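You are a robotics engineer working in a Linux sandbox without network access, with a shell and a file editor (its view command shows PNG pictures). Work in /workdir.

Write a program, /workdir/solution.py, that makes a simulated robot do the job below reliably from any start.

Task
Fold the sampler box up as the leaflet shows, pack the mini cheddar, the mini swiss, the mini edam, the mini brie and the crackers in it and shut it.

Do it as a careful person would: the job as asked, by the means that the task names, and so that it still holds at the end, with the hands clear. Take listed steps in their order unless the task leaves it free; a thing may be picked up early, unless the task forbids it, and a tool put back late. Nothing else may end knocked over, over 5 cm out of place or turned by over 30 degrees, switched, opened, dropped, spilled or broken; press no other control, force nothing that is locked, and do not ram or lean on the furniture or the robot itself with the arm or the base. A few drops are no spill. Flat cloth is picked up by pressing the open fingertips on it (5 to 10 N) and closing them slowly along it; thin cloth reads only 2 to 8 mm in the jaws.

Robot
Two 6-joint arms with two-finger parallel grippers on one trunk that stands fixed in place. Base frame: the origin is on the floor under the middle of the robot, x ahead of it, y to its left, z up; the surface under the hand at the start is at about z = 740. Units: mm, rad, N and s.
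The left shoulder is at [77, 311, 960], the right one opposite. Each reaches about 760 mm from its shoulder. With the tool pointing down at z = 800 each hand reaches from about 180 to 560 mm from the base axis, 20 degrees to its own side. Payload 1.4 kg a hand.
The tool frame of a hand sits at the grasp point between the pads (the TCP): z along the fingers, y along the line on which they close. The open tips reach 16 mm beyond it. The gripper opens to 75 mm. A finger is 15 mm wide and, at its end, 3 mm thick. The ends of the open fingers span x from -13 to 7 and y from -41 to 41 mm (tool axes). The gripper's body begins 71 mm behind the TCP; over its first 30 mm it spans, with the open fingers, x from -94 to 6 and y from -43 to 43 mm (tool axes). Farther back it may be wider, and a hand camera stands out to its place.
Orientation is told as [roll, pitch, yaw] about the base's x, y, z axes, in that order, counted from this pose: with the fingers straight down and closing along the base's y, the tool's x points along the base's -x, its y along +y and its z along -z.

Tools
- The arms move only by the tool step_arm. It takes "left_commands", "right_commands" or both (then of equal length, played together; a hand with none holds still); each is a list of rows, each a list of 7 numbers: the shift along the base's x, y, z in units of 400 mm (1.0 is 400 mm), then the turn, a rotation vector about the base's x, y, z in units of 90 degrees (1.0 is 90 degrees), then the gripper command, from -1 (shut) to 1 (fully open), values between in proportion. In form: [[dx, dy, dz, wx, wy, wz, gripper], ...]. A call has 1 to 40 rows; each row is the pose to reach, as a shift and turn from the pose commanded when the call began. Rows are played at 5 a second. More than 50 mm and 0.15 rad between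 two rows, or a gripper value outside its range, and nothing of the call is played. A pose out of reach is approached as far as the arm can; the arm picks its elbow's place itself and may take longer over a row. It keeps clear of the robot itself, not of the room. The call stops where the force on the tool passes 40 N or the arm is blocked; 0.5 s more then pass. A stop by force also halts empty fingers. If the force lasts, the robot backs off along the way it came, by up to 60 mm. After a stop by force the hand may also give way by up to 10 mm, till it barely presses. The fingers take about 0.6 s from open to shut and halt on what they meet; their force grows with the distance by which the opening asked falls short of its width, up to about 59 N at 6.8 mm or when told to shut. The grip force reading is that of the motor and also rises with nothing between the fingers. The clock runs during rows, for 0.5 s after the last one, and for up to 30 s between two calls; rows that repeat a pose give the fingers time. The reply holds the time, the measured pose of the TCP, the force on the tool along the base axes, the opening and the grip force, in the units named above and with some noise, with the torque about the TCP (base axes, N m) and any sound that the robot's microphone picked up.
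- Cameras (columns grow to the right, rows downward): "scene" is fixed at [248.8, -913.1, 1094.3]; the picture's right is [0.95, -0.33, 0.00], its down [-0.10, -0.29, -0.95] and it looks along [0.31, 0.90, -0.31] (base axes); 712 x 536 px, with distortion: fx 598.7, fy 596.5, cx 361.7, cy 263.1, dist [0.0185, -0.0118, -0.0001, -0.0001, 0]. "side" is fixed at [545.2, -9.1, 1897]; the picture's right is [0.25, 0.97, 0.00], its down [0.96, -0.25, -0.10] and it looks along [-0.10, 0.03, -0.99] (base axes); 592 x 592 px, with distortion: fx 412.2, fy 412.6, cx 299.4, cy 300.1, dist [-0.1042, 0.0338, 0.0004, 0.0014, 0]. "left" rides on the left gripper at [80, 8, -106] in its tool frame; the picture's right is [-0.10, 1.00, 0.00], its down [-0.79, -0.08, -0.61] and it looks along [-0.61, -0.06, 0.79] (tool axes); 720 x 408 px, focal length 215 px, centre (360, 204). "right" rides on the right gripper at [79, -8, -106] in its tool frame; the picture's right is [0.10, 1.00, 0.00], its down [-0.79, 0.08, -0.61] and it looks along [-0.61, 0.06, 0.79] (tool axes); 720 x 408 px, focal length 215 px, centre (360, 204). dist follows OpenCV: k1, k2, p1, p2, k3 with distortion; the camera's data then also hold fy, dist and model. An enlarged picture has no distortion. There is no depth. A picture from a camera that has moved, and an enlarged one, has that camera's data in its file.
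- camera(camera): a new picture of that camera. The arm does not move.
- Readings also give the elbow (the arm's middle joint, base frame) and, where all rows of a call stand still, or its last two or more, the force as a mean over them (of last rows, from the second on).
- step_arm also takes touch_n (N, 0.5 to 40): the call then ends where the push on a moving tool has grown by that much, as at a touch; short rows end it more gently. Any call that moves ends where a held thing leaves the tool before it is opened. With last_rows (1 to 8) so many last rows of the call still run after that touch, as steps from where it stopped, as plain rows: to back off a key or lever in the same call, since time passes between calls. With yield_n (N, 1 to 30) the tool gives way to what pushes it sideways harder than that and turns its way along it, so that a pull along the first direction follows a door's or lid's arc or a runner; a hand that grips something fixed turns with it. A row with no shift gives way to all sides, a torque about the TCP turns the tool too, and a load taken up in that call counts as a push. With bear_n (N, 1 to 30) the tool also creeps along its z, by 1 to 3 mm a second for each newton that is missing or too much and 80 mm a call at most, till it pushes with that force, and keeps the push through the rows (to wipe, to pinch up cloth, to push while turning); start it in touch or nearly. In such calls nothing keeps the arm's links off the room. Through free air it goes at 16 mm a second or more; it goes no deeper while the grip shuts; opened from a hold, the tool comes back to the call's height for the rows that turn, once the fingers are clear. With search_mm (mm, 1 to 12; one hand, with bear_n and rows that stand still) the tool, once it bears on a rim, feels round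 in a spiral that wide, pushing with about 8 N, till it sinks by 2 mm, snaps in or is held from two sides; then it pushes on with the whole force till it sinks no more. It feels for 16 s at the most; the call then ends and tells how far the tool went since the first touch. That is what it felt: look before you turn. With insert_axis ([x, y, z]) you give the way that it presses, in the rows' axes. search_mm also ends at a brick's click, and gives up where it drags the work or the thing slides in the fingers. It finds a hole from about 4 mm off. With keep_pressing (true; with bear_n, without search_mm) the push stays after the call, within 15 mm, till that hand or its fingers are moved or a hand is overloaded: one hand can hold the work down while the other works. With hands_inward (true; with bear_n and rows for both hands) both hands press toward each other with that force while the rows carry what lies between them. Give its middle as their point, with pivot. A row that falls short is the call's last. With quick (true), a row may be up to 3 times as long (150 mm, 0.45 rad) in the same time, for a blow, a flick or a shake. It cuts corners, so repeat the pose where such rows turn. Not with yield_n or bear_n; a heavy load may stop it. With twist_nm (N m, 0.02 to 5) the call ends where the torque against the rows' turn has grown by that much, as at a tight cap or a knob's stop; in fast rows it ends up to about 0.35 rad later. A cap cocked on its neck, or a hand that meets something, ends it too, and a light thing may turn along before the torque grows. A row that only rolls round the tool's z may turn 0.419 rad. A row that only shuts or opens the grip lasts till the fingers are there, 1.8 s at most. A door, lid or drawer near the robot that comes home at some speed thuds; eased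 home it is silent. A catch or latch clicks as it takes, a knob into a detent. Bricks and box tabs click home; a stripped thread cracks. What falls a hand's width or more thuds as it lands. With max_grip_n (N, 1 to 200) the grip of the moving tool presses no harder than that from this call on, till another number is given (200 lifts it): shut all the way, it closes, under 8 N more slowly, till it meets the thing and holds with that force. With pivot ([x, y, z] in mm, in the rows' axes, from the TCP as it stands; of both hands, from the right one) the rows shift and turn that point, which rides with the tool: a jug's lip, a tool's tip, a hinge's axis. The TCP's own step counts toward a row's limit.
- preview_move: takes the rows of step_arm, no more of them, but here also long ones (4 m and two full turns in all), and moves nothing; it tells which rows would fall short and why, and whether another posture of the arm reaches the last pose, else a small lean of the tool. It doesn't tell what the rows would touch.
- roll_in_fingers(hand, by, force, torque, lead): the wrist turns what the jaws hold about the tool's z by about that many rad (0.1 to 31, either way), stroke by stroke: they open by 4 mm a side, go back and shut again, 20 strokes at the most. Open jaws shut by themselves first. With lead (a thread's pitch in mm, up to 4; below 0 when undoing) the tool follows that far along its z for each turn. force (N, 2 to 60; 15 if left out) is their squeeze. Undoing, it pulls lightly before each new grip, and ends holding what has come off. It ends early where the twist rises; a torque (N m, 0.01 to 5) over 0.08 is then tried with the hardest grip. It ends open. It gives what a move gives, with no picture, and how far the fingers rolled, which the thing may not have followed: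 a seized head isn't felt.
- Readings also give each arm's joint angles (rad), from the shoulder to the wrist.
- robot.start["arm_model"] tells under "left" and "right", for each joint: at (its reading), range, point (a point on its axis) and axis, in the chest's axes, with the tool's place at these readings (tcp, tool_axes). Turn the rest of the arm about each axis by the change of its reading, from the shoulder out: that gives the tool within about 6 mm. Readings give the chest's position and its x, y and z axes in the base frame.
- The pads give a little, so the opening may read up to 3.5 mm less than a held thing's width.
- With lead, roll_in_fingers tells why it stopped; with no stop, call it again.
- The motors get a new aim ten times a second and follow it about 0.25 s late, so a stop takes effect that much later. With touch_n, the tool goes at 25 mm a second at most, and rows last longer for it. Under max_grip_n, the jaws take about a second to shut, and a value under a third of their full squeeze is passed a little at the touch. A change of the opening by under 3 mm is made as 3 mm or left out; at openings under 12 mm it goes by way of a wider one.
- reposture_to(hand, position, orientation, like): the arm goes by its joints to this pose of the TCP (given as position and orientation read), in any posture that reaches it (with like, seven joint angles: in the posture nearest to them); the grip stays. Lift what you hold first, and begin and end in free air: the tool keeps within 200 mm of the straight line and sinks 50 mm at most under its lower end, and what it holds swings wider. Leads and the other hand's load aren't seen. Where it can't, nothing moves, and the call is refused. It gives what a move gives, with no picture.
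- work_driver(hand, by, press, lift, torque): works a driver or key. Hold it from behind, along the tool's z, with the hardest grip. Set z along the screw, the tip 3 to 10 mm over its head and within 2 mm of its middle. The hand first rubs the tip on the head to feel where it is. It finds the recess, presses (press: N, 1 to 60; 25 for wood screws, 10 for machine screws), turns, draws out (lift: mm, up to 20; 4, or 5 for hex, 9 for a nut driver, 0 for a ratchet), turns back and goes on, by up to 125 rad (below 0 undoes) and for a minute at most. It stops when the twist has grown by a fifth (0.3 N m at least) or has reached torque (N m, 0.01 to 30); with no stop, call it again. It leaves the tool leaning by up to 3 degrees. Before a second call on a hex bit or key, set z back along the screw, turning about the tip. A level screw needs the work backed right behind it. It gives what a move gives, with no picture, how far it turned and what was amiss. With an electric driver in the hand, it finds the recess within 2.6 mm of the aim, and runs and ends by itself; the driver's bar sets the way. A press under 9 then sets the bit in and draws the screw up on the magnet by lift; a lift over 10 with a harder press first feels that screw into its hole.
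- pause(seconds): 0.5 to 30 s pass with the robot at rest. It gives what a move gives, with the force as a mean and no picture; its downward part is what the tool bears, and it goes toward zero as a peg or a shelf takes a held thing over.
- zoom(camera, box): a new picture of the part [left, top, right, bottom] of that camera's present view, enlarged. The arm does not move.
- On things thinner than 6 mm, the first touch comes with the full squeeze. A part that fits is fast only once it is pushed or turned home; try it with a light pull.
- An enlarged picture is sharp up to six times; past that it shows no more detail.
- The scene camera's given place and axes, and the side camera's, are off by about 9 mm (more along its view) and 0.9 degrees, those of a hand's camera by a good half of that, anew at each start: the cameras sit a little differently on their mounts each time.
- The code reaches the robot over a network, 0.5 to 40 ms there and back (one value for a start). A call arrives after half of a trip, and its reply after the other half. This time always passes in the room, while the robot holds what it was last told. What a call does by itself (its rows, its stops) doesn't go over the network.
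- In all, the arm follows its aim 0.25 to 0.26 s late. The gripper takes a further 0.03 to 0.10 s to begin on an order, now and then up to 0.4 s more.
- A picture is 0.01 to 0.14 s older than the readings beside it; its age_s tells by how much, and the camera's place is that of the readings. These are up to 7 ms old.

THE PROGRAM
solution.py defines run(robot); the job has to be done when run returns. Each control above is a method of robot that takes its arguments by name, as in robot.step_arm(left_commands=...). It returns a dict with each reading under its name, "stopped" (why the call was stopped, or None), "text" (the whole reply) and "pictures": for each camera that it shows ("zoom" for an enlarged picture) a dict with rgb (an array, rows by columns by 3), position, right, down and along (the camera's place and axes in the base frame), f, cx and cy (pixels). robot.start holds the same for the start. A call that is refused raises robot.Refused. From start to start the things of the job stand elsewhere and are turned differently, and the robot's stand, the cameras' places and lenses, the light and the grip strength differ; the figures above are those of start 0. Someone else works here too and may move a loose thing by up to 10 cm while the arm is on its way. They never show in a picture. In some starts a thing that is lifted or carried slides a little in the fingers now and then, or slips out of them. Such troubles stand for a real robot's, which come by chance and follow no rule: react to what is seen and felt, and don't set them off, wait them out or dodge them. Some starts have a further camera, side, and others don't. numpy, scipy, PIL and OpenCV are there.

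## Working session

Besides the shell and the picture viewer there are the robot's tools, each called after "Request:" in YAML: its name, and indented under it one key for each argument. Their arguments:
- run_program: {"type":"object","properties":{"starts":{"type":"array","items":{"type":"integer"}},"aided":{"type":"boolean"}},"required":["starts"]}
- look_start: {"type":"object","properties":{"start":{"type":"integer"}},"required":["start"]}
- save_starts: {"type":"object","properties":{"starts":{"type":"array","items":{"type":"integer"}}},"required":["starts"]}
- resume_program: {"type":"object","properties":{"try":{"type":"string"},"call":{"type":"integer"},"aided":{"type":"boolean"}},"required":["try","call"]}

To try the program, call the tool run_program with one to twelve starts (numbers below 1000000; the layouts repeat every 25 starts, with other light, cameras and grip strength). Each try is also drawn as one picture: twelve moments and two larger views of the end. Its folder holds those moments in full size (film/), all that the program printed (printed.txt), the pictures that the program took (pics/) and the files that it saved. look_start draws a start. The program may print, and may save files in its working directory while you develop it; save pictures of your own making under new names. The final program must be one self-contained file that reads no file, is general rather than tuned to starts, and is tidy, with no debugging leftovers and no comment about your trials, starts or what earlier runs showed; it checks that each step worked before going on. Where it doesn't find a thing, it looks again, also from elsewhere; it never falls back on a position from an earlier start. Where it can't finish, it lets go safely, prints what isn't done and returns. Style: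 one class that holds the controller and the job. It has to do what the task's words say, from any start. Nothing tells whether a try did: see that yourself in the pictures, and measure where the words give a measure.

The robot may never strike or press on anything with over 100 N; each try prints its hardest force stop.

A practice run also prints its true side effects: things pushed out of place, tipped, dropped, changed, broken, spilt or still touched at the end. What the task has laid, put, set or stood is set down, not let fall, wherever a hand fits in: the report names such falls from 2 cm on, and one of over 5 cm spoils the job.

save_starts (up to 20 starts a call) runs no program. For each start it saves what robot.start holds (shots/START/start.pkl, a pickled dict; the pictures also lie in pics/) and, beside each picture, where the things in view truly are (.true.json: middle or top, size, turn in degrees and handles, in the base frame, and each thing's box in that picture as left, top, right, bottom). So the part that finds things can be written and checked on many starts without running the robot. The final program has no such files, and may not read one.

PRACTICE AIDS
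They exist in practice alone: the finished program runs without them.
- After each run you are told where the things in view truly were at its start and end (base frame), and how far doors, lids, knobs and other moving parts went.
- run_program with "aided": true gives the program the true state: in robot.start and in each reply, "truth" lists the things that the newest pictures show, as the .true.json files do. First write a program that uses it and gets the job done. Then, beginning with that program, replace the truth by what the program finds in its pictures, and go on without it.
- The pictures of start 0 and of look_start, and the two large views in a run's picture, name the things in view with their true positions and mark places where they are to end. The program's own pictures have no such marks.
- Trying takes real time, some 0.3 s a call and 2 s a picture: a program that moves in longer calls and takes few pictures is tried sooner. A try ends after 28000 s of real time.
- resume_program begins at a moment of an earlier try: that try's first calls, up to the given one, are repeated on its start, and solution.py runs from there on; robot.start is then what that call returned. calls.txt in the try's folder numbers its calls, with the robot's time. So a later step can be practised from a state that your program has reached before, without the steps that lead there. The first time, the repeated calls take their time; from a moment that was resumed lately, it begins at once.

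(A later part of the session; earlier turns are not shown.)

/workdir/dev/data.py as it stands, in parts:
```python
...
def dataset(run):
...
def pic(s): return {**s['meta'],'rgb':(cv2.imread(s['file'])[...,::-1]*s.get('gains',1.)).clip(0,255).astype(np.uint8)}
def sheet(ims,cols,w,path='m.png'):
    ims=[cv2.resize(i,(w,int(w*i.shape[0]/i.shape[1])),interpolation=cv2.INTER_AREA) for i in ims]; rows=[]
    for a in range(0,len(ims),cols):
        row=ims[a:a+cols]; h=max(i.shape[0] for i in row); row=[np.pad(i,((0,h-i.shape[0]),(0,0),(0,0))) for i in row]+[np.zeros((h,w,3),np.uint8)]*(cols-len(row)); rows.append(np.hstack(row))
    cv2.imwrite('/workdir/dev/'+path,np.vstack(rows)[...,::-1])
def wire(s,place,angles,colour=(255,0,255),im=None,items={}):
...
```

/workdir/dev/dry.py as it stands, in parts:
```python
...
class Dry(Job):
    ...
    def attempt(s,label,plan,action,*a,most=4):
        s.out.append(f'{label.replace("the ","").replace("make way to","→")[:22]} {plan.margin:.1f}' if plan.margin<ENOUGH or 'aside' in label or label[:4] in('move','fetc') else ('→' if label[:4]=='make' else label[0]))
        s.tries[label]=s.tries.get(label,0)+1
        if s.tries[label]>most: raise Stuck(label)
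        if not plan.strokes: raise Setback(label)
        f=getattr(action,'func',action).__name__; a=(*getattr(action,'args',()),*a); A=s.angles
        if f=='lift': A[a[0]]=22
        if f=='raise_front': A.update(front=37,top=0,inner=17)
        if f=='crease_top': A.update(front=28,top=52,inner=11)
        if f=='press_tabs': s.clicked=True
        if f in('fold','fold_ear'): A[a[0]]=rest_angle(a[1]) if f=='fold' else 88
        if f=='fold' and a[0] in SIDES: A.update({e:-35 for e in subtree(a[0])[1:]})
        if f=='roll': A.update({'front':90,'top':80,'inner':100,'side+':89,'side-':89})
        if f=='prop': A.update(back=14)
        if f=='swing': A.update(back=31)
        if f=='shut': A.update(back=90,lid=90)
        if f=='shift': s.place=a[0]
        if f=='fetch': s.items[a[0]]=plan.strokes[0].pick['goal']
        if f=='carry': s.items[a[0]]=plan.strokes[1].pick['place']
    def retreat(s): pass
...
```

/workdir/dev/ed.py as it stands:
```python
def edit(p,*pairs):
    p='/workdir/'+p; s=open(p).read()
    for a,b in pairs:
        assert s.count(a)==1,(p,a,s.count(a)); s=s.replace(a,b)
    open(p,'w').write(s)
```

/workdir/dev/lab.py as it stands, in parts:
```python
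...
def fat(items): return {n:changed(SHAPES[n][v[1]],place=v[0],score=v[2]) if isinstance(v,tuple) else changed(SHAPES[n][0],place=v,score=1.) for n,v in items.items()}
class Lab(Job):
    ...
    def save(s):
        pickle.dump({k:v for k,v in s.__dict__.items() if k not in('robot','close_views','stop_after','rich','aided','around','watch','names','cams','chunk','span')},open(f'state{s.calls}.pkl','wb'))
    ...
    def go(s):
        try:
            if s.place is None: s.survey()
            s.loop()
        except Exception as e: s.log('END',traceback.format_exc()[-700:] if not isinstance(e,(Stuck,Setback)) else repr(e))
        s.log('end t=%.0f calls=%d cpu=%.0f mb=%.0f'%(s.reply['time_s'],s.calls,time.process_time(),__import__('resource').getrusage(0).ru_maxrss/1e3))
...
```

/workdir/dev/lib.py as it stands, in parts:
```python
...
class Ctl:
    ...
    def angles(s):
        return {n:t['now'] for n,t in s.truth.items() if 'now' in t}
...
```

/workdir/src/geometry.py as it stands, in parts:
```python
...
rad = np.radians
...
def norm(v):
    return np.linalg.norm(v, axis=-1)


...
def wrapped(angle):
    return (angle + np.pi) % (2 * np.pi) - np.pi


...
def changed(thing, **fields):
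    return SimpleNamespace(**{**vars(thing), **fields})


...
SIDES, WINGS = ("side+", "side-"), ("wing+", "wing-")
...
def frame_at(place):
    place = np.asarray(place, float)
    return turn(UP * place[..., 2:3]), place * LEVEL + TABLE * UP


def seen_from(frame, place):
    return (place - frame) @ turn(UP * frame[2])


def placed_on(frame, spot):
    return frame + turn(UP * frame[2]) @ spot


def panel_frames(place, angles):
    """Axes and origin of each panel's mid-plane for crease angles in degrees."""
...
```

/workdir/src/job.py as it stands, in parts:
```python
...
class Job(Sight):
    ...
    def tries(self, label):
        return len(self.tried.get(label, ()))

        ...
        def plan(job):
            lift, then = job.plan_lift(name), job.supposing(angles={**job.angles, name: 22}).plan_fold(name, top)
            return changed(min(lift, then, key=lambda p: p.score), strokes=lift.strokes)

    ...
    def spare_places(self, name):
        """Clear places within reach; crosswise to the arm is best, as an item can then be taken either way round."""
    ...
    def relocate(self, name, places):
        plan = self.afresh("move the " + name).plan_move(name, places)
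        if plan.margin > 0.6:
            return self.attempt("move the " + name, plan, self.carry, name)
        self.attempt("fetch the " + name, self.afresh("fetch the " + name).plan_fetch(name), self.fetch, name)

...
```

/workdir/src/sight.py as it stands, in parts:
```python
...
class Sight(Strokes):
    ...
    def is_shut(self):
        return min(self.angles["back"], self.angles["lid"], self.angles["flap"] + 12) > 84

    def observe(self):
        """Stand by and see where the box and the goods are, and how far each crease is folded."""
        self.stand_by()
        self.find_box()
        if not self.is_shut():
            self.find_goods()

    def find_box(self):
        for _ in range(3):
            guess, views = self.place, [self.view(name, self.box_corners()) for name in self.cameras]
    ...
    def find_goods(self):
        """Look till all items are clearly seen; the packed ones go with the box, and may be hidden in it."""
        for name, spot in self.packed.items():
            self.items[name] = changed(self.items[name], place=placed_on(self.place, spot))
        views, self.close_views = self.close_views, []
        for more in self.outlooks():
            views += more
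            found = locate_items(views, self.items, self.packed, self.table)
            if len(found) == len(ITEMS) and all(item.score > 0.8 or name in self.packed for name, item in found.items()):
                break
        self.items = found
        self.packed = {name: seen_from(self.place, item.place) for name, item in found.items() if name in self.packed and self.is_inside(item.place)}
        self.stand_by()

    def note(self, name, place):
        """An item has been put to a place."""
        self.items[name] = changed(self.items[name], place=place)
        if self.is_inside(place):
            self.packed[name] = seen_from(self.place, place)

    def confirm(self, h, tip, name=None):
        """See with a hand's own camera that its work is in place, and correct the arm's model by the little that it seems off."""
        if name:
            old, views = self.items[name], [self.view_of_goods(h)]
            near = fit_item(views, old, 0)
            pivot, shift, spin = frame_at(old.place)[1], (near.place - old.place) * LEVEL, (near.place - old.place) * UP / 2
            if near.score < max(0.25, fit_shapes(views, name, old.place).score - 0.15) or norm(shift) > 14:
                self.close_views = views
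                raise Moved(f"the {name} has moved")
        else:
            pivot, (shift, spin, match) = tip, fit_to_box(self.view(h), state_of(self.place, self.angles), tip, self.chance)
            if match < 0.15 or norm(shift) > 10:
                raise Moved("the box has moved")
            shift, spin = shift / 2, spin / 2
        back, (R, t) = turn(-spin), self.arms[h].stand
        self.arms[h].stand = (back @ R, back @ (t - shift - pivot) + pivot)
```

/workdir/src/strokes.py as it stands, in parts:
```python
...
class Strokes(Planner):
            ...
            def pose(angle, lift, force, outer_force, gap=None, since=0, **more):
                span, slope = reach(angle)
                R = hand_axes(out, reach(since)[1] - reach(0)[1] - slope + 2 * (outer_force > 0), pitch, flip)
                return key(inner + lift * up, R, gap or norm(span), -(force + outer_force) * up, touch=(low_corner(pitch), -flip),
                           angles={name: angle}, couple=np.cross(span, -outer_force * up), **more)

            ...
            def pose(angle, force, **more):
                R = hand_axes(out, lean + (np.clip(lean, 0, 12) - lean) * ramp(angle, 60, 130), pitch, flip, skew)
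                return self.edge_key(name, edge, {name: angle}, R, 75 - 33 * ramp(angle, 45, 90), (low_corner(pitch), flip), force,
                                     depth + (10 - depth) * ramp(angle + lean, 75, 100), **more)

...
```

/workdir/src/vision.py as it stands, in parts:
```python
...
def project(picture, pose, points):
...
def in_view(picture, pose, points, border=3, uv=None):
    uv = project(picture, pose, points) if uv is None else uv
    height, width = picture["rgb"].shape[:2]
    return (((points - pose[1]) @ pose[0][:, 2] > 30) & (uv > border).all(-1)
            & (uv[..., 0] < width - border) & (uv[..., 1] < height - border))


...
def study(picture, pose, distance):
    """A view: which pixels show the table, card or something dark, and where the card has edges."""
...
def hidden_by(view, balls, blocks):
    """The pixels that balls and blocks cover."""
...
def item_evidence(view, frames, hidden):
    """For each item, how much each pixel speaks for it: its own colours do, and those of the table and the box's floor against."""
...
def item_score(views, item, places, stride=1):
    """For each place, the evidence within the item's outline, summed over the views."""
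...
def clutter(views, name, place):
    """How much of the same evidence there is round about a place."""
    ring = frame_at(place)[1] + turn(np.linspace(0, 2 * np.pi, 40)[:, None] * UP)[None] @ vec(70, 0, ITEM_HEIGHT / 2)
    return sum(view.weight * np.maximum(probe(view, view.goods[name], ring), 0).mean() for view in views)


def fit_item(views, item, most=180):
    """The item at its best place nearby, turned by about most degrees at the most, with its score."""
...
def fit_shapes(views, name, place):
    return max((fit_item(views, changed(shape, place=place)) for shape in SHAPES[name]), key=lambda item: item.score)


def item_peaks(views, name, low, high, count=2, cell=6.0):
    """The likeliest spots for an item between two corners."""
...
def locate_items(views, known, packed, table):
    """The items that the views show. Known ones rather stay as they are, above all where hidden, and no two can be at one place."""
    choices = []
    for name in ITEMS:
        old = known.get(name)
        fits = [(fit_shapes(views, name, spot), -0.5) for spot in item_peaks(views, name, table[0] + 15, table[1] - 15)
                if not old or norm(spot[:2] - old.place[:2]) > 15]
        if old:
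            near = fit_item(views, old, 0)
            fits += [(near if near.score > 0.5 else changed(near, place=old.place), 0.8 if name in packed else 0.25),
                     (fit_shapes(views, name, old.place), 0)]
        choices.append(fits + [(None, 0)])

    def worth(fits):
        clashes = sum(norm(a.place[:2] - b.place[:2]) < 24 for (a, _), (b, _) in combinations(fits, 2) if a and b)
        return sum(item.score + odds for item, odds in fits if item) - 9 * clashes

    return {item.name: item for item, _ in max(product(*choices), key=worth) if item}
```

```bash
cd /workdir; python - <<'EOF'
import sys; sys.path.insert(0,'dev')
from ed import edit
edit('src/sight.py',("(near.place - old.place) * UP / 2","(near.place - old.place) * UP"))
EOF
cat > dev/ig.py <<'EOF'
"""Item finder on recorded goods/confirm records: python ig.py RUN_startS [from n]"""
from data import *
def views_of(r,weights=None):
    out=[]; fr=panel_frames(r['place'],r['angles'])
    for i,s in enumerate(r['shots']):
        if not s['file']: continue
        p=pic(s); p['rgb']=p['rgb'].astype(np.float32); v=study(p,s['pose'],norm(s['pose'][1]-frame_at(r['place'])[1]))
        balls=[r['hands'][k] if h==s['cam'] else r['balls'][k] for k,h in enumerate(HANDS)]
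        hid=hidden_by(v,[np.concatenate(x) for x in zip(*balls)],r['furniture'])
        w=1. if r['kind']=='confirm' or s['cam'] not in HANDS else .4
        out.append(SimpleNamespace(picture=p,pose=s['pose'],goods=item_evidence(v,fr,hid),weight=w,shot=s))
    return out
def tilts(r): return {n.split()[-1]:t.get('tilt',0) for n,t in r['raw'].items() if n.split()[-1] in ITEMS and 'goal' not in n}
def err(n,it,p):
    k=len(ITEMS[n].turns); e=it.place-p; e[2]=np.degrees(wrapped(k*e[2])/k); return e
if __name__=='__main__':
  for run in sys.argv[1:]:
    R=dataset(run); print('==',run); G=[r for r in R if r['kind']=='goods']; last=None
    for r in R:
        if not r['truth'] or not r['shots']: continue
        T,tl=r['truth'][2],tilts(r); n0=r['shots'][0]['n']
        if r['kind']=='goods':
            sig=tuple(np.round(np.concatenate([T[n] for n in sorted(T)])/3)) if T else None
            if sig==last: continue
            last=sig; r=dict(r,shots=[s for s in r['shots'] if s['n']<n0+6][:6])
            known=fat(r['old']); packed=[n for n,i in known.items() if r['angles']['front']>80 and np.abs(seen_from(r['place'],i.place)[:2]).max()<88]
            F=locate_items(views_of(r),known,packed,r['table']); out=[]
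            for n in ITEMS:
                if n not in F: out.append(f'{n} LOST'); continue
                if n in T:
                    e=err(n,F[n],T[n])
                    if norm(e[:2])>6 or abs(e[2])>9 or tl[n]>10 or F[n].height>23 or F[n].score<.8 and n not in packed: out.append(f"{n} {e} s{F[n].score:.1f} tilt {tl[n]:.0f} {'EDGE' if F[n].height>23 else ''}{'P' if n in packed else ''}")
            if out: print(n0,' | '.join(out))
        elif r['kind']=='confirm' and r['item']:
            n=r['item']; old=fat(r['items'])[n]; V=views_of(r)
            if not V: continue
            near,best=fit_item(V,old,0),fit_shapes(V,n,old.place); moved=near.score<max(.25,best.score-.15) or norm((near.place-old.place)[:2])>14
            e=err(n,old,T[n]) if n in T else np.zeros(3); really=norm(e[:2])>14 or abs(e[2])>16 or 10<tl.get(n,0)<170
            if moved!=really or really: print(n0,'confirm',n,'moved' if moved else 'ok','REALLY' if really else 'not really',f'{near.score:.2f} {best.score:.2f}',e,err(n,near,T[n]) if n in T else '','tilt',tl.get(n))
EOF
cd dev; (time python ig.py 095_start12 095_start7 095_start4 095_start0 095_start1 > /tmp/a.txt 2>&1) & (python ig.py 095_start2 095_start8 095_start6 095_start10 095_start11 > /tmp/b.txt 2>&1); wait; cut -c1-250 /tmp/a.txt /tmp/b.txt | awk '{k=$0; sub(/^[0-9]+ /,"",k); if(k!=l) print; l=k}' | head -120
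```

```text
== 095_start12
2271 swiss LOST
== 095_start7
1891 confirm edam moved REALLY -1.14 -0.90 [-100.     1.5    6.1] [-80.  -18.5  18.1] tilt 0
2008 confirm swiss ok REALLY 0.46 0.46 [182.6 359.4  96.1] [181.6 361.4  92.1] tilt 0
2025 confirm swiss ok REALLY 0.51 0.58 [172.6 364.4 -87.9] [173.6 361.4 -89.9] tilt 0
2042 confirm swiss ok REALLY 0.52 0.52 [172.6 364.4 -83.9] [172.6 368.4 -87.9] tilt 0
2059 confirm swiss ok REALLY 0.53 0.53 [172.6 364.4 -83.9] [172.6 367.4 -87.9] tilt 0
2076 confirm swiss ok REALLY 0.51 0.51 [172.6 364.4 -85.9] [172.6 368.4 -87.9] tilt 0
2091 swiss [ 81.2 337.  -89.9] s1.2 tilt 0  | cheddar [ -50.  -435.1  -74. ] s0.7 tilt 0 P
2097 confirm swiss ok REALLY 0.44 0.41 [ 81.2 337.  -89.9] [ 82.2 339.  -89.9] tilt 0
2138 swiss [ -78.2   -3.1 -179.5] s0.2 tilt 0 P | cheddar [ 121.6 -101.4    1. ] s0.8 tilt 0 P
2185 swiss LOST
2286 swiss [146.6  45.4 -32.9] s1.7 tilt 0 EDGEP | brie LOST
== 095_start4
69 crackers LOST
638 crackers [-1.1 -1.2 -0.8] s0.4 tilt 0 
1045 crackers [-2.1 -2.2 -0.8] s0.4 tilt 0 
2703 swiss [ -4.6   6.9 157.2] s0.8 tilt 0 
2875 cheddar [ 1.9 -2.   1.2] s1.2 tilt 90 EDGE
2881 confirm cheddar moved REALLY 0.39 0.56 [ 3.9 -1.  16.2] [  3.9 -11.   14.2] tilt 90
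2898 confirm cheddar moved REALLY 0.39 0.57 [ 2.9 -1.  14.2] [  5.9 -11.   14.2] tilt 90
2915 confirm cheddar moved REALLY 0.38 0.57 [ 2.9 -1.  14.2] [  3.9 -11.   12.2] tilt 90
2932 confirm cheddar moved REALLY 0.38 0.55 [ 3.9 -1.  16.2] [-0.1 -9.   4.2] tilt 90
2949 confirm cheddar moved REALLY 0.38 0.57 [ 2.9 -1.  14.2] [  0.9 -11.    6.2] tilt 90
2966 confirm cheddar moved REALLY 0.38 0.56 [ 2.9 -1.  14.2] [  4.9 -11.   10.2] tilt 90
2983 confirm cheddar moved REALLY 0.37 0.56 [ 2.9 -1.  14.2] [  0.9 -13.    6.2] tilt 90
3000 confirm cheddar moved REALLY 0.38 0.57 [ 2.9 -1.  14.2] [  5.9 -11.   14.2] tilt 90
3017 confirm cheddar moved REALLY 0.38 0.57 [ 2.9 -1.  14.2] [  4.9 -11.   12.2] tilt 90
3034 confirm cheddar moved REALLY 0.38 0.56 [ 3.9 -1.  16.2] [ 0.9 -8.   8.2] tilt 90
3051 confirm cheddar moved REALLY 0.38 0.57 [ 2.9 -1.  14.2] [  2.9 -11.   10.2] tilt 90
3068 confirm cheddar moved REALLY 0.39 0.57 [ 2.9 -1.  14.2] [  2.9 -11.    8.2] tilt 90
3085 confirm cheddar moved REALLY 0.38 0.57 [ 2.9 -1.  14.2] [  4.9 -11.   12.2] tilt 90
3102 confirm cheddar moved REALLY 0.38 0.56 [ 3.9 -1.  16.2] [ 0.9 -9.   8.2] tilt 90
3119 confirm cheddar moved REALLY 0.38 0.57 [ 2.9 -1.  14.2] [  2.9 -11.   10.2] tilt 90
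3136 confirm cheddar moved REALLY 0.39 0.57 [ 3.9 -1.  16.2] [ 0.9 -8.   8.2] tilt 90
3153 confirm cheddar moved REALLY 0.39 0.58 [ 3.9 -1.  16.2] [  3.9 -10.   14.2] tilt 90
3170 confirm cheddar moved REALLY 0.39 0.57 [ 2.9 -1.  14.2] [  4.9 -11.   14.2] tilt 90
3187 confirm cheddar moved REALLY 0.38 0.56 [ 2.9 -1.  14.2] [  1.9 -11.   10.2] tilt 90
3204 confirm cheddar moved REALLY 0.38 0.56 [ 2.9 -1.  14.2] [ 0.9 -8.   8.2] tilt 90
3221 confirm cheddar moved REALLY 0.38 0.57 [ 2.9 -1.  14.2] [  2.9 -11.    8.2] tilt 90
3238 confirm cheddar moved REALLY 0.38 0.55 [ 3.9 -1.  16.2] [  2.9 -11.   10.2] tilt 90
3255 confirm cheddar moved REALLY 0.38 0.57 [ 2.9 -1.  14.2] [  2.9 -12.   10.2] tilt 90
3272 confirm cheddar moved REALLY 0.38 0.56 [ 2.9 -1.  14.2] [  4.9 -11.   14.2] tilt 90
3289 confirm cheddar moved REALLY 0.38 0.57 [ 2.9 -1.  14.2] [  2.9 -11.   10.2] tilt 90
3306 confirm cheddar moved REALLY 0.38 0.57 [ 2.9 -1.  14.2] [  0.9 -11.    8.2] tilt 90
3323 confirm cheddar moved REALLY 0.37 0.56 [ 2.9 -1.  14.2] [  4.9 -12.   10.2] tilt 90
3340 confirm cheddar moved REALLY 0.38 0.56 [ 2.9 -1.  14.2] [  0.9 -10.    8.2] tilt 90
3357 confirm cheddar moved REALLY 0.38 0.56 [ 2.9 -1.  14.2] [ 1.9 -9.   8.2] tilt 90
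3374 confirm cheddar moved REALLY 0.38 0.56 [ 3.9 -1.  16.2] [  4.9 -11.   12.2] tilt 90
3391 confirm cheddar moved REALLY 0.39 0.56 [ 2.9 -1.  14.2] [-0.1 -9.   4.2] tilt 90
3408 confirm cheddar moved REALLY 0.38 0.56 [ 2.9 -1.  14.2] [  0.9 -11.    8.2] tilt 90
3425 confirm cheddar moved REALLY 0.38 0.56 [ 2.9 -1.  14.2] [  2.9 -11.    8.2] tilt 90
3442 confirm cheddar moved REALLY 0.37 0.56 [ 3.9 -1.  16.2] [  5.9 -11.   12.2] tilt 90
3459 confirm cheddar moved REALLY 0.39 0.56 [ 2.9 -1.  14.2] [  3.9 -11.   14.2] tilt 90
3476 confirm cheddar moved REALLY 0.38 0.56 [ 2.9 -1.  14.2] [  2.9 -11.    8.2] tilt 90
3493 confirm cheddar moved REALLY 0.38 0.55 [ 2.9 -1.  14.2] [  4.9 -11.   12.2] tilt 90
3510 confirm cheddar moved REALLY 0.38 0.57 [ 2.9 -1.  14.2] [  0.9 -10.    6.2] tilt 90
3527 confirm cheddar moved REALLY 0.38 0.56 [ 2.9 -1.  14.2] [  2.9 -11.    8.2] tilt 90
3544 confirm cheddar moved REALLY 0.38 0.56 [ 3.9 -1.  16.2] [  5.9 -11.   12.2] tilt 90
3561 confirm cheddar moved REALLY 0.37 0.56 [ 2.9 -1.  14.2] [  2.9 -11.   10.2] tilt 90
3578 confirm cheddar moved REALLY 0.38 0.56 [ 2.9 -1.  14.2] [ 0.9 -8.   8.2] tilt 90
3595 confirm cheddar moved REALLY 0.38 0.56 [ 3.9 -1.  16.2] [  2.9 -11.   10.2] tilt 90
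3612 confirm cheddar moved REALLY 0.37 0.56 [ 2.9 -1.  14.2] [  2.9 -11.    8.2] tilt 90
3629 confirm cheddar moved REALLY 0.38 0.56 [ 3.9 -1.  16.2] [  5.9 -11.   12.2] tilt 90
3646 confirm cheddar moved REALLY 0.37 0.57 [ 2.9 -1.  14.2] [  2.9 -11.   10.2] tilt 90
3663 confirm cheddar moved REALLY 0.38 0.57 [ 2.9 -1.  14.2] [  3.9 -11.   12.2] tilt 90
3680 confirm cheddar moved REALLY 0.39 0.57 [ 2.9 -1.  14.2] [  2.9 -11.   10.2] tilt 90
3697 confirm cheddar moved REALLY 0.38 0.56 [ 2.9 -1.  14.2] [  1.9 -11.   10.2] tilt 90
3714 confirm cheddar moved REALLY 0.38 0.57 [ 2.9 -1.  14.2] [ 0.9 -8.   8.2] tilt 90
3731 confirm cheddar moved REALLY 0.37 0.56 [ 2.9 -1.  14.2] [  2.9 -11.    8.2] tilt 90
3748 confirm cheddar moved REALLY 0.38 0.56 [ 2.9 -1.  14.2] [  2.9 -11.    8.2] tilt 90
3765 confirm cheddar moved REALLY 0.38 0.57 [ 3.9 -1.  16.2] [  1.9 -10.    8.2] tilt 90
3782 confirm cheddar moved REALLY 0.38 0.56 [ 2.9 -1.  14.2] [  2.9 -11.    8.2] tilt 90
3799 confirm cheddar moved REALLY 0.38 0.56 [ 3.9 -1.  16.2] [ -0.1 -10.    4.2] tilt 90
3816 confirm cheddar moved REALLY 0.38 0.56 [ 2.9 -1.  14.2] [  5.9 -11.   12.2] tilt 90
3833 confirm cheddar moved REALLY 0.37 0.56 [ 3.9 -1.  16.2] [ 0.9 -8.   8.2] tilt 90
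3850 confirm cheddar moved REALLY 0.38 0.57 [ 2.9 -1.  14.2] [  2.9 -11.    8.2] tilt 90
3867 confirm cheddar moved REALLY 0.38 0.56 [ 2.9 -1.  14.2] [  2.9 -11.    8.2] tilt 90
3884 confirm cheddar moved REALLY 0.39 0.56 [ 2.9 -1.  14.2] [ 0.9 -8.   8.2] tilt 90
3901 confirm cheddar moved REALLY 0.38 0.58 [ 2.9 -1.  14.2] [  0.9 -11.    6.2] tilt 90
3918 confirm cheddar moved REALLY 0.38 0.56 [ 2.9 -1.  14.2] [  2.9 -11.    8.2] tilt 90
3935 confirm cheddar moved REALLY 0.38 0.56 [ 3.9 -1.  16.2] [  5.9 -11.   12.2] tilt 90
3952 confirm cheddar moved REALLY 0.38 0.56 [ 2.9 -1.  14.2] [  2.9 -11.    8.2] tilt 90
3986 confirm cheddar moved REALLY 0.37 0.56 [ 2.9 -1.  14.2] [  0.9 -11.    6.2] tilt 90
4003 confirm cheddar moved REALLY 0.37 0.56 [ 2.9 -1.  14.2] [  2.9 -12.    8.2] tilt 90
4020 confirm cheddar moved REALLY 0.38 0.57 [ 2.9 -1.  14.2] [  2.9 -11.    8.2] tilt 90
4037 confirm cheddar moved REALLY 0.38 0.57 [ 2.9 -1.  14.2] [  3.9 -11.   14.2] tilt 90
4054 confirm cheddar moved REALLY 0.38 0.56 [ 2.9 -1.  14.2] [  3.9 -11.   12.2] tilt 90
4071 confirm cheddar moved REALLY 0.38 0.56 [ 2.9 -1.  14.2] [  0.9 -11.    8.2] tilt 90
4088 confirm cheddar moved REALLY 0.38 0.57 [ 2.9 -1.  14.2] [  2.9 -11.    8.2] tilt 90
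4105 confirm cheddar moved REALLY 0.38 0.56 [ 2.9 -1.  14.2] [  0.9 -10.    8.2] tilt 90
4122 confirm cheddar moved REALLY 0.38 0.56 [ 2.9 -1.  14.2] [  2.9 -11.    8.2] tilt 90
4139 confirm cheddar moved REALLY 0.38 0.56 [ 3.9 -1.  16.2] [  1.9 -11.    8.2] tilt 90
4156 confirm cheddar moved REALLY 0.39 0.57 [ 2.9 -1.  14.2] [-0.1 -9.   4.2] tilt 90
4173 confirm cheddar moved REALLY 0.38 0.57 [ 2.9 -1.  14.2] [  1.9 -11.    8.2] tilt 90
4190 confirm cheddar moved REALLY 0.37 0.57 [ 2.9 -1.  14.2] [  2.9 -11.    8.2] tilt 90
4207 confirm cheddar moved REALLY 0.38 0.57 [ 2.9 -1.  14.2] [  0.9 -12.    6.2] tilt 90
4224 confirm cheddar moved REALLY 0.38 0.57 [ 2.9 -1.  14.2] [  2.9 -11.   10.2] tilt 90
4241 confirm cheddar moved REALLY 0.38 0.57 [ 2.9 -1.  14.2] [  2.9 -11.    8.2] tilt 90
4258 confirm cheddar moved REALLY 0.37 0.56 [ 2.9 -1.  14.2] [  0.9 -11.    6.2] tilt 90
4275 confirm cheddar moved REALLY 0.37 0.56 [ 2.9 -1.  14.2] [  3.9 -11.   10.2] tilt 90
4292 confirm cheddar moved REALLY 0.38 0.56 [ 2.9 -1.  14.2] [  2.9 -11.    8.2] tilt 90
4309 confirm cheddar moved REALLY 0.38 0.56 [ 2.9 -1.  14.2] [  0.9 -13.    4.2] tilt 90
4326 confirm cheddar moved REALLY 0.37 0.56 [ 2.9 -1.  14.2] [  2.9 -11.    8.2] tilt 90
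4343 confirm cheddar moved REALLY 0.38 0.56 [ 2.9 -1.  14.2] [  0.9 -11.    8.2] tilt 90
4360 confirm cheddar moved REALLY 0.38 0.56 [ 2.9 -1.  14.2] [  1.9 -11.   10.2] tilt 90
4377 confirm cheddar moved REALLY 0.38 0.56 [ 3.9 -1.  16.2] [  5.9 -11.   12.2] tilt 90
4394 confirm cheddar moved REALLY 0.37 0.57 [ 2.9 -1.  14.2] [  0.9 -11.    8.2] tilt 90
4411 confirm cheddar moved REALLY 0.38 0.57 [ 2.9 -1.  14.2] [  0.9 -10.    8.2] tilt 90
4428 confirm cheddar moved REALLY 0.38 0.57 [ 3.9 -1.  16.2] [  2.9 -11.   10.2] tilt 90
4445 confirm cheddar moved REALLY 0.38 0.56 [ 2.9 -1.  14.2] [  0.9 -11.    8.2] tilt 90
4462 confirm cheddar moved REALLY 0.37 0.56 [ 3.9 -1.  16.2] [  4.9 -11.   12.2] tilt 90
4479 confirm cheddar moved REALLY 0.38 0.57 [ 3.9 -1.  16.2] [-0.1 -9.   4.2] tilt 90
4496 confirm cheddar moved REALLY 0.38 0.56 [ 2.9 -1.  14.2] [  5.9 -11.   14.2] tilt 90
4513 confirm cheddar moved REALLY 0.38 0.56 [ 2.9 -1.  14.2] [  2.9 -12.    8.2] tilt 90
4530 confirm cheddar moved REALLY 0.38 0.56 [ 2.9 -1.  14.2] [  1.9 -11.   10.2] tilt 90
4547 confirm cheddar moved REALLY 0.38 0.55 [ 3.9 -1.  16.2] [-0.1 -9.   4.2] tilt 90
4564 confirm cheddar moved REALLY 0.37 0.56 [ 2.9 -1.  14.2] [  0.9 -12.    2.2] tilt 90
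4581 confirm cheddar moved REALLY 0.39 0.57 [ 3.9 -1.  16.2] [ -0.1 -10.    4.2] tilt 90
real	1m33.718s
user	1m30.737s
sys	0m1.090s
```

```bash
cd /workdir/dev; cut -c1-250 /tmp/a.txt /tmp/b.txt | awk '{k=$2 $3 $4 $5; if(k!=l) print; l=k}' | tail -n +12 | head -60
cat > iv.py <<'EOF'
"""python iv.py RUN_startS:n:item ... -> crops of picture and evidence round the true place"""
from ig import *
ims=[]
for a in sys.argv[1:]:
    run,n,name=a.split(':'); r=min((r for r in dataset(run) if r['shots'] and r['kind']!='observe'),key=lambda r:abs(r['shots'][0]['n']-int(n)))
    r=dict(r,shots=r['shots'][:4]); V=views_of(r); T=r['truth'][2].get(name); 
    if T is None: T=fat(r['items'])[name].place
    best=fit_shapes(V,name,T); print(a,fp(T),tilts(r).get(name),fp(best.place),best.height,'%.2f'%best.score,'clutter %.2f'%clutter(V,name,best.place),[round(float(item_score([v],best,best.place[None])[0]),2) for v in V])
    for v in V:
        c=frame_at(T)[1]+UP*11
        if not in_view(v.picture,v.pose,c[None])[0]: continue
        u=project(v.picture,v.pose,c); k=v.picture['f']*100/((c-v.pose[1])@v.pose[0][:,2])
        im=wire(v.shot,np.r_[9e3,9e3,0],r['angles'],items={name:best}); e=np.clip(128+105*v.goods[name],0,255).astype(np.uint8)[...,None].repeat(3,2)
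        ims+=[cv2.getRectSubPix(i,(int(2*k),int(2*k)),tuple(map(float,u))) for i in (im,e)]
sheet(ims,8,190)
EOF
python iv.py 095_start12:2271:swiss 095_start7:2286:brie 095_start7:2008:swiss 095_start4:2881:cheddar 095_start4:638:crackers 095_start4:69:crackers
```

```text
69 crackers LOST
638 crackers [-1.1 -1.2 -0.8] s0.4 tilt 0 
1045 crackers [-2.1 -2.2 -0.8] s0.4 tilt 0 
2703 swiss [ -4.6   6.9 157.2] s0.8 tilt 0 
2875 cheddar [ 1.9 -2.   1.2] s1.2 tilt 90 EDGE
2881 confirm cheddar moved REALLY 0.39 0.56 [ 3.9 -1.  16.2] [  3.9 -11.   14.2] tilt 90
== 095_start0
1030 cheddar [ 2.3  1.6 -5.9] s0.8 tilt 0 
1863 confirm crackers moved not really -0.32 -0.24 [-2.5 -0.6  2.1] [-22.5  19.4   6.1] tilt 0
== 095_start1
== 095_start2
290 confirm crackers moved REALLY -0.85 -0.79 [35.8 86.4  0.1] [36.8 66.4 16.1] tilt 0
2298 brie [ 2.8 -6.8  4.2] s2.1 tilt 0 P
2475 swiss [-16.6 -27.  -91.8] s0.7 tilt 0 P
2531 swiss [-15.5 -18.7  -7. ] s0.1 tilt 0 P | cheddar [  1.3  -9.3 -10. ] s1.4 tilt 0 P
2570 crackers [-7.1 35.5  7.5] s0.4 tilt 0  | swiss [-14.  -25.4 -99.9] s0.7 tilt 0 
== 095_start8
2086 swiss [ 0.2 -3.5  0.7] s1.2 tilt 180 
2113 swiss [ 0.1 -3.5 -0.3] s1.3 tilt 180 
== 095_start6
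348 confirm swiss moved REALLY -0.24 -0.03 [-53.   36.7   2.6] [-33.   28.7   6.6] tilt 0
359 cheddar [ 1.9  0.7 -0.4] s0.7 tilt 0 
1795 cheddar [ 2.9 -0.3 -0.4] s0.7 tilt 0 
1891 cheddar [ 1.9  0.7 -0.4] s0.7 tilt 0 
2177 swiss LOST | cheddar [  3.1 -21.6  -1. ] s1.1 tilt 0 P
2281 swiss [   6.3   -7.8 -168.4] s1.0 tilt 0  | brie [-18.1 -22.3 173.6] s0.8 tilt 0 EDGE
2332 swiss LOST | cheddar [ 14.2 -25.7 -77.4] s0.7 tilt 0 
2390 crackers [ -0.  -22.7   5.3] s0.8 tilt 0 P | swiss LOST | brie [-1.2 -9.3 -0.4] s0.6 tilt 0 P | cheddar [  3.  -32.7  14.9] s0.5 tilt 0 P
2530 crackers [ -9.  -35.2  -2.4] s0.4 tilt 0 P | edam [-13.4 -37.8   1.1] s0.2 tilt 0 P | swiss [-19.9 -43.   19.6] s0.2 tilt 0 P | brie [  2.4 -21.8   4.9] s-0.1 tilt 0 P | cheddar [  5.  -32.9  36.1] s0.7 tilt 0 P
== 095_start10
1950 confirm crackers moved REALLY -1.28 -0.75 [ 78.1 -28.6   5.3] [ 61.1 -29.6   3.3] tilt 0
2141 brie [ -5.4  -2.8 -20.7] s0.7 tilt 180 
2186 brie [ 0.7 -0.5  1.5] s1.0 tilt 180 P
== 095_start11
095_start12:2271:swiss (337,-587,48) 180 (353,-569,7) 22.0 0.02 clutter 0.46 [0.77, 0.0, 0.17, 0.0]
095_start7:2286:brie (581,112,325) 90 (583,114,325) 46.57419486124783 1.43 clutter 0.05 [0.65, 0.31, 0.51, 0.17]
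095_start7:2008:swiss (437,70,360) 0 (417,50,164) 22.0 0.00 clutter 0.00 [0.0]
095_start4:2881:cheddar (423,389,95) 90 (426,387,273) 40.0 0.54 clutter 0.00 [0.64]
095_start4:638:crackers (361,-569,76) 0 (360,-574,254) 22.0 0.35 clutter 0.06 [0.07, 0.11, 0.28, 0.01]
095_start4:69:crackers (361,-569,76) 0 (359,-574,252) 22.0 0.31 clutter 0.06 [0.02, 0.12, 0.28, 0.01]
```

View /workdir/dev/m.png

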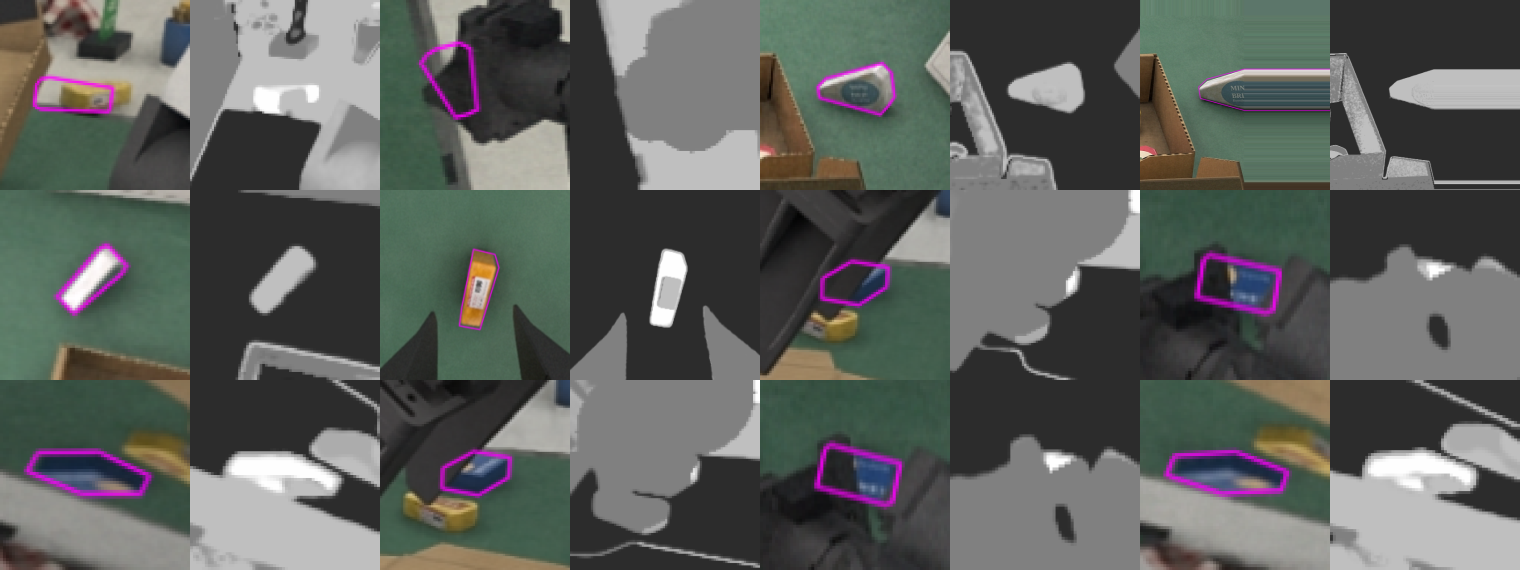

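```bash
cd /workdir/dev; cat > t_h.py <<'EOF'
from ig import *
for a in ['095_start12:2271','095_start7:2185','095_start7:2286','095_start4:69','095_start4:2703','095_start10:2141']:
    run,n=a.split(':'); r=min((r for r in dataset(run) if r['shots'] and r['kind']=='goods'),key=lambda r:abs(r['shots'][0]['n']-int(n)))
    known=fat(r['old']); packed=[n for n,i in known.items() if r['angles']['front']>80 and np.abs(seen_from(r['place'],i.place)[:2]).max()<88]
    V=views_of(r)
    for v in V[4:]: v.weight=.7 if len(V)>6 else v.weight
    F=locate_items(V,known,packed,r['table']); T=r['truth'][2]
    print(a,len(V),'known',list(known),packed,{n:(str(err(n,F[n],T[n])) if n in T else '?',round(float(F[n].score),1)) for n in F},r['table'].ravel())
EOF
python t_h.py; grep -n "swiss" ../runs/095_start12/log.txt | tail -8 | cut -c1-200
```

```text
095_start12:2271 18 known ['crackers', 'edam', 'swiss', 'brie', 'cheddar'] ['crackers', 'edam'] {'crackers': ('[ 0.9 -1.4  0.8]', 7.1), 'edam': ('[ 1.  -2.7  0.8]', 10.1), 'brie': ('[ 4.6 -0.5  0.6]', 6.8), 'cheddar': ('[ 3.4 -0.7  1.6]', 7.9)} [ 214. -544.  932.  736.]
095_start7:2185 4 known ['crackers', 'edam', 'swiss', 'brie', 'cheddar'] ['crackers', 'edam', 'swiss', 'cheddar'] {'crackers': ('[ 1.2 -0.2  2.5]', 1.4), 'edam': ('[ 1.2 -0.4  1.5]', 2.7), 'brie': ('[0.7 1.3 1.1]', 2.0), 'cheddar': ('[ 1.6  3.2 -1.9]', 1.7)} [ 262. -644.  980.  640.]
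095_start7:2286 18 known ['crackers', 'edam', 'swiss', 'brie', 'cheddar'] ['crackers', 'edam', 'swiss', 'cheddar'] {'crackers': ('[1.1 0.3 2.4]', 4.4), 'edam': ('[ 2.1 -0.   1.4]', 8.1), 'swiss': ('[145.6  45.4 -32.9]', 4.9), 'cheddar': ('[1.7 2.8 3. ]', 5.1)} [ 262. -644.  980.  640.]
095_start4:69 7 known [] [] {'edam': ('[ 1.1 -1.5  2.2]', 4.9), 'swiss': ('[-1.6 -1.1 -0.8]', 3.2), 'brie': ('[ 1.8 -1.1  1.2]', 2.7), 'cheddar': ('[ 1.2 -0.4  2.2]', 3.9)} [ 210. -700.  932.  580.]
095_start4:2703 4 known ['crackers', 'edam', 'swiss', 'brie', 'cheddar'] ['crackers', 'edam'] {'crackers': ('[ 0.9 -0.3  2.4]', 2.4), 'edam': ('[-1.1 -1.7 -1.6]', 3.5), 'swiss': ('[ -4.6   6.9 157.2]', 0.8), 'brie': ('[ 0.8 -1.1  1.2]', 1.7), 'cheddar': ('[0.7 2.4 0.2]', 1.7)} [ 210. -700.  932.  580.]
095_start10:2141 4 known ['crackers', 'edam', 'swiss', 'brie', 'cheddar'] ['crackers', 'edam', 'swiss'] {'crackers': ('[ 3.5 -2.2 -0.5]', 2.0), 'edam': ('[ 2.5 -1.5  1.5]', 3.6), 'swiss': ('[ 2.7 -0.2  0.5]', 1.0), 'brie': ('[ -5.4  -2.8 -20.7]', 0.7), 'cheddar': ('[ 0.6 -1.  -0.7]', 1.6)} [ 210. -596.  932.  684.]
9:@234 t=214 move the swiss 4.2 r2.7 pla=[_317_-277___-3],gri=[_-1_-15] | r3.7 pla=[_314_-459___-2],gri=[_-1_-15]
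86:@2231 t=1793 pack the swiss 4.3 r3.5 pla=[_311_-461___-2],gri=[-1__0] | r1.6 pla=[360__67___3],gri=[-1__0]
89:     goods: 18 views swiss lost mini swiss tilt 180
93:     goods: 18 views swiss lost mini swiss tilt 180
97:     goods: 18 views swiss lost mini swiss tilt 180
```

```bash
cd /workdir; cat > /tmp/e3.py <<'EOF'
import sys; sys.path.insert(0,'/workdir/dev')
from ed import edit
edit('src/vision.py',
('''    choices = []
    for name in ITEMS:
        old = known.get(name)
        fits = [(fit_shapes(views, name, spot), -0.5) for spot in item_peaks(views, name, table[0] + 15, table[1] - 15)
                if not old or norm(spot[:2] - old.place[:2]) > 15]
        if old:
            near = fit_item(views, old, 0)
            fits += [(near if near.score > 0.5 else changed(near, place=old.place), 0.8 if name in packed else 0.25),
                     (fit_shapes(views, name, old.place), 0)]
        choices.append(fits + [(None, 0)])
''','''    spots, choices = [], []
    for spot in (spot for name in ITEMS for spot in item_peaks(views, name, table[0] + 15, table[1] - 15)):
        spots += [spot] * all(norm(spot - other) > 13 for other in spots)
    for name in ITEMS:
        old = known.get(name)
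        fits = [(fit_shapes(views, name, spot), -0.5) for spot in spots if not old or norm(spot[:2] - old.place[:2]) > 15]
        fits = sorted(fits, key=lambda fit: -fit[0].score)[:3]
        if old:
            near = fit_item(views, old, 0)
            fits += [(near if near.score > 0.5 else changed(near, place=old.place), 0.8 if name in packed else 0.25),
                     (fit_shapes(views, name, old.place), 0)]
        choices.append([fit for fit in fits if fit[0].score + fit[1] > 0] + [(None, 0)])
'''))
edit('src/sight.py',
('''        self.find_box()
        if not self.is_shut():
            self.find_goods()
''','''        self.find_box()
        for name, spot in self.packed.items():
            self.items[name] = changed(self.items[name], place=placed_on(self.place, spot))
        if self.angles["lid"] < 20 or not self.packed:
            self.find_goods()
'''),
('''        """Look till all items are clearly seen; the packed ones go with the box, and may be hidden in it."""
        for name, spot in self.packed.items():
            self.items[name] = changed(self.items[name], place=placed_on(self.place, spot))
        views, self.close_views = self.close_views, []
''','''        """Look till each item is clearly seen, or nothing speaks against its being where it was."""
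        def is_sure(item):
            return item.score > (0 if item.name in self.items and norm(item.place - self.items[item.name].place) < 6 else 0.8)

        views, self.close_views = self.close_views, []
'''),
('''all(item.score > 0.8 or name in self.packed for name, item in found.items())''','''all(name in self.packed or is_sure(item) for name, item in found.items())'''))
EOF
python /tmp/e3.py; cd dev; time python t_h.py; cat f3.py
```

```text
095_start12:2271 18 known ['crackers', 'edam', 'swiss', 'brie', 'cheddar'] ['crackers', 'edam'] {'crackers': ('[ 0.9 -1.4  0.8]', 7.1), 'edam': ('[ 1.  -2.7  0.8]', 10.1), 'brie': ('[ 4.6 -0.5  0.6]', 6.8), 'cheddar': ('[ 3.4 -0.7  1.6]', 7.9)} [ 214. -544.  932.  736.]
095_start7:2185 4 known ['crackers', 'edam', 'swiss', 'brie', 'cheddar'] ['crackers', 'edam', 'swiss', 'cheddar'] {'crackers': ('[ 1.2 -0.2  2.5]', 1.4), 'edam': ('[ 1.2 -0.4  1.5]', 2.7), 'brie': ('[0.7 1.3 1.1]', 2.0), 'cheddar': ('[ 1.6  3.2 -1.9]', 1.7)} [ 262. -644.  980.  640.]
095_start7:2286 18 known ['crackers', 'edam', 'swiss', 'brie', 'cheddar'] ['crackers', 'edam', 'swiss', 'cheddar'] {'crackers': ('[1.1 0.3 2.4]', 4.4), 'edam': ('[ 2.1 -0.   1.4]', 8.1), 'swiss': ('[  33.6 -100.6   -2.9]', 1.5), 'brie': ('[1.5 1.6 1.1]', 4.7), 'cheddar': ('[1.7 2.8 3. ]', 5.1)} [ 262. -644.  980.  640.]
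095_start4:69 7 known [] [] {'edam': ('[ 1.1 -1.5  2.2]', 4.9), 'swiss': ('[-1.6 -1.1 -0.8]', 3.2), 'brie': ('[ 1.8 -1.1  1.2]', 2.7), 'cheddar': ('[ 1.2 -0.4  2.2]', 3.9)} [ 210. -700.  932.  580.]
095_start4:2703 4 known ['crackers', 'edam', 'swiss', 'brie', 'cheddar'] ['crackers', 'edam'] {'crackers': ('[ 0.9 -0.3  2.4]', 2.4), 'edam': ('[-1.1 -1.7 -1.6]', 3.5), 'swiss': ('[ -4.6   6.9 157.2]', 0.8), 'brie': ('[ 0.8 -1.1  1.2]', 1.7), 'cheddar': ('[0.7 2.4 0.2]', 1.7)} [ 210. -700.  932.  580.]
095_start10:2141 4 known ['crackers', 'edam', 'swiss', 'brie', 'cheddar'] ['crackers', 'edam', 'swiss'] {'crackers': ('[ 3.5 -2.2 -0.5]', 2.0), 'edam': ('[ 2.5 -1.5  1.5]', 3.6), 'swiss': ('[ 2.7 -0.2  0.5]', 1.0), 'brie': ('[ -5.4  -2.8 -20.7]', 0.7), 'cheddar': ('[ 0.6 -1.  -0.7]', 1.6)} [ 210. -596.  932.  684.]
from f2 import *
from truths import things
F=pickle.load(open('furn.pkl','rb'))
def world(s,cls=Strokes):
    c=offline(s,cls); T=things(s); b=T['sampler box']; c.place=np.array([*b['centre'][:2],rad(b['yaw'])]); c.table=np.array(F[s][0]); c.furniture=[leaflet_block(np.ravel(F[s][1:]))]
    c.items={n.split()[-1]:np.r_[t['centre'][:2],rad(t['yaw'])] for n,t in T.items() if n.split()[-1] in ITEMS and 'goal' not in n}
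    return c
fm=lambda p: f'{p.score:.1f}/{p.margin:.1f}' if p.score>0 else '-'
if __name__=='__main__':
  for s in range(25):
    c=world(s); out=[]
    for n in SIDES:
        d=c.supposing(items={})
        goal=np.array([400,10*-np.sign(np.cos(c.place[2])),c.place[2]+wrapped(np.pi*(np.cos(c.place[2])<0)-c.place[2])])
        out+=[n,fm(d.plan_lift(n)),fm(d.supposing(angles={**Z,n:22}).plan_fold(n,152)),'shift',fm(d.supposing(angles={**Z,n:82}).plan_slide(np.linspace(c.place,goal,4)))]
    print(s,np.round(c.place[:2]),round(np.degrees(c.place[2])),*out,'drag',fm(d.plan_slide(np.linspace(c.place,goal,4))),flush=True)
  c=offline(); ys=(-50,-10,30,70,110)
  for name,ang,f in STEPS[4:8]:
    print(name,*[f'\n {x} '+' '.join(fm(f(c.supposing(place=np.array([x,y,np.pi]),angles={**Z,**ang}))) for y in ys) for x in (380,400,420,440)])
real	1m2.538s
user	1m2.021s
sys	0m0.426s
```

```bash
cd /workdir; cat > /tmp/e4.py <<'EOF'
import sys; sys.path.insert(0,'/workdir/dev')
from ed import edit
edit('src/vision.py',
('''        old = known.get(name)
        fits = [(fit_shapes(views, name, spot), -0.5) for spot in spots if not old or norm(spot[:2] - old.place[:2]) > 15]
        fits = sorted(fits, key=lambda fit: -fit[0].score)[:3]
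        if old:
            near = fit_item(views, old, 0)
            fits += [(near if near.score > 0.5 else changed(near, place=old.place), 0.8 if name in packed else 0.25),
                     (fit_shapes(views, name, old.place), 0)]
''','''        fits, others = [], spots
        if name in known:
            old, near = known[name], fit_item(views, known[name], 0)
            fits = [(near if near.score > 0.5 else changed(near, place=old.place), 0.8 if name in packed else 0.25),
                    (fit_shapes(views, name, old.place), 0)]
            others = [spot for spot in spots if near.score < 0.4 * len(views) and norm(spot[:2] - old.place[:2]) > 15]
        fits += sorted(((fit_shapes(views, name, spot), -0.5) for spot in others), key=lambda fit: -fit[0].score)[:3]
'''))
edit('dev/f3.py',("c.items={n.split()[-1]:np.r_[t['centre'][:2],rad(t['yaw'])] for n,t in T.items() if n.split()[-1] in ITEMS and 'goal' not in n}","c.items=fat({n.split()[-1]:np.r_[t['centre'][:2],rad(t['yaw'])] for n,t in T.items() if n.split()[-1] in ITEMS and 'goal' not in n})"),("from f2 import *","from f2 import *\nfrom lab import fat"))
edit('dev/dry.py',("most=4)","most=5)"),
("""        s.tries[label]=s.tries.get(label,0)+1
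        if s.tries[label]>most: raise""","""        s.tried.setdefault(label,[]).append(plan.strokes)
        if s.tries(label)>5: raise"""),
("s.place=a[0]","s.place=a[0]; s.items.update({n:changed(s.items[n],place=placed_on(s.place,p)) for n,p in s.packed.items()})"),
("s.items[a[0]]=plan.strokes[0].pick['goal']","s.items[a[0]]=changed(s.items[a[0]],place=plan.strokes[0].pick['goal'])"),
("s.items[a[0]]=plan.strokes[1].pick['place']","s.note(a[0],plan.strokes[1].pick['place'])"),
("'side+':89,'side-':89})","'side+':89,'side-':89}); s.latched=True"),
("A.update(back=90,lid=90)","A.update(back=90,lid=90,flap=90)"),
("if f=='fold' and a[0] in SIDES","if f=='fold' and a[0]=='flap': A['flap']=57\n        if f=='fold' and a[0] in SIDES"))
EOF
python /tmp/e4.py; cd dev; cat f2.py | head -30; time python dry.py 9 13
```

```text
import sys,pickle,time
sys.path.insert(0,'/workdir/src')
from strokes import *
class R: pass
def offline(s=22,cls=Strokes):
    r=R(); r.start=pickle.load(open(f'/workdir/shots/{s}/start.pkl','rb')); c=cls(r); c.table=np.array([[100.,-700],[1000,700]])
    for h in HANDS:
        lean=turn(ACROSS*STAND_LEAN); f=c.arms[h].points[0]; c.arms[h].stand=(lean,f-lean@f)
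    return c
Z=dict.fromkeys(CREASES,0.)
S={'side+':82,'side-':82}; E={**S,**{e:86 for e in EARS}}; T={**E,'side+':89,'side-':89,'front':90,'top':80,'inner':100}; W={**T,'wing+':96,'wing-':96}
EE={**S,**{e:-35 for e in EARS}}
STEPS=[*[(f'lift {n}',{},lambda c,n=n:c.plan_lift(n)) for n in SIDES],*[(f'fold {n}',{n:22},lambda c,n=n:c.plan_fold(n,152)) for n in SIDES],
*[(e,EE,lambda c,e=e:c.plan_ear(e,175)) for e in EARS],
('lift inner',E,lambda c:c.plan_lift('inner')),('roll',{**E,'inner':15,'top':8},lambda c:c.plan_roll()),
*[(f'lift {n}',T,lambda c,n=n:c.plan_lift(n)) for n in WINGS],*[(f'fold {n}',{**T,n:22},lambda c,n=n:c.plan_fold(n,172)) for n in WINGS],
('lift flap',W,lambda c:c.plan_lift('flap')),('fold flap',{**W,'flap':22},lambda c:c.plan_fold('flap',106)),
('prop',{**W,'flap':60},lambda c:c.plan_prop()),('swing',{**W,'flap':60,'back':14,'lid':-2},lambda c:c.plan_swing()),('shut',{**W,'flap':60,'back':31,'lid':-1},lambda c:c.plan_shut())]
if __name__=='__main__':
  c=offline(); ys=(-90,-50,-10,30,70,110,160,210)
  for name,ang,f in STEPS[int(sys.argv[1])::int(sys.argv[2])]:
    t=time.time(); rows=[]
    for x in (360,385,410,435,460):
        row=[]
        for y in ys:
            p=f(c.supposing(place=np.array([x,y,np.pi]),angles={**Z,**ang})); row.append(f'{p.score:.1f}{p.strokes[0].hand[0]}' if p.score>0 else '-')
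        rows.append(f'{x} '+' '.join(row))
    print(name,'%.2f s'%((time.time()-t)/40)); print('\n'.join(rows),flush=True)
9 53s 35 l f → l f → f f → f f [move edam 3.5] → l → r c r p l f l f l f r f → p p p [fetch brie 3.3] p p s
13 65s 36 l f → l f → f f → f f [move edam 3.5] [move cheddar 2.6] → l → r c r p l f l f l f r f → p p p [fetch brie 4.5] p p s
real	1m58.913s
user	1m55.848s
sys	0m2.915s
```

```bash
cd /workdir; cat > solution.py <<'EOF'
import sys; sys.path.insert(0,'/workdir/dev')
from lab import *
class Carry(Lab):
    k=0
    def work(s):
        s.mark=s.calls; s.save(); s.observe(); s.k+=1
        if s.k>15: return False
        name=list(ITEMS)[s.k%5]
        if name not in s.items: return True
        here=s.items[name].place
        s.relocate(name,{p:c+.006*abs(norm(p[:2]-here[:2])-300)+s.chance.uniform(0,.5) for p,c in s.spare_places(name).items()})
        return True
def run(robot):
    Carry(robot).go()
EOF
```

```text
(no output)
```

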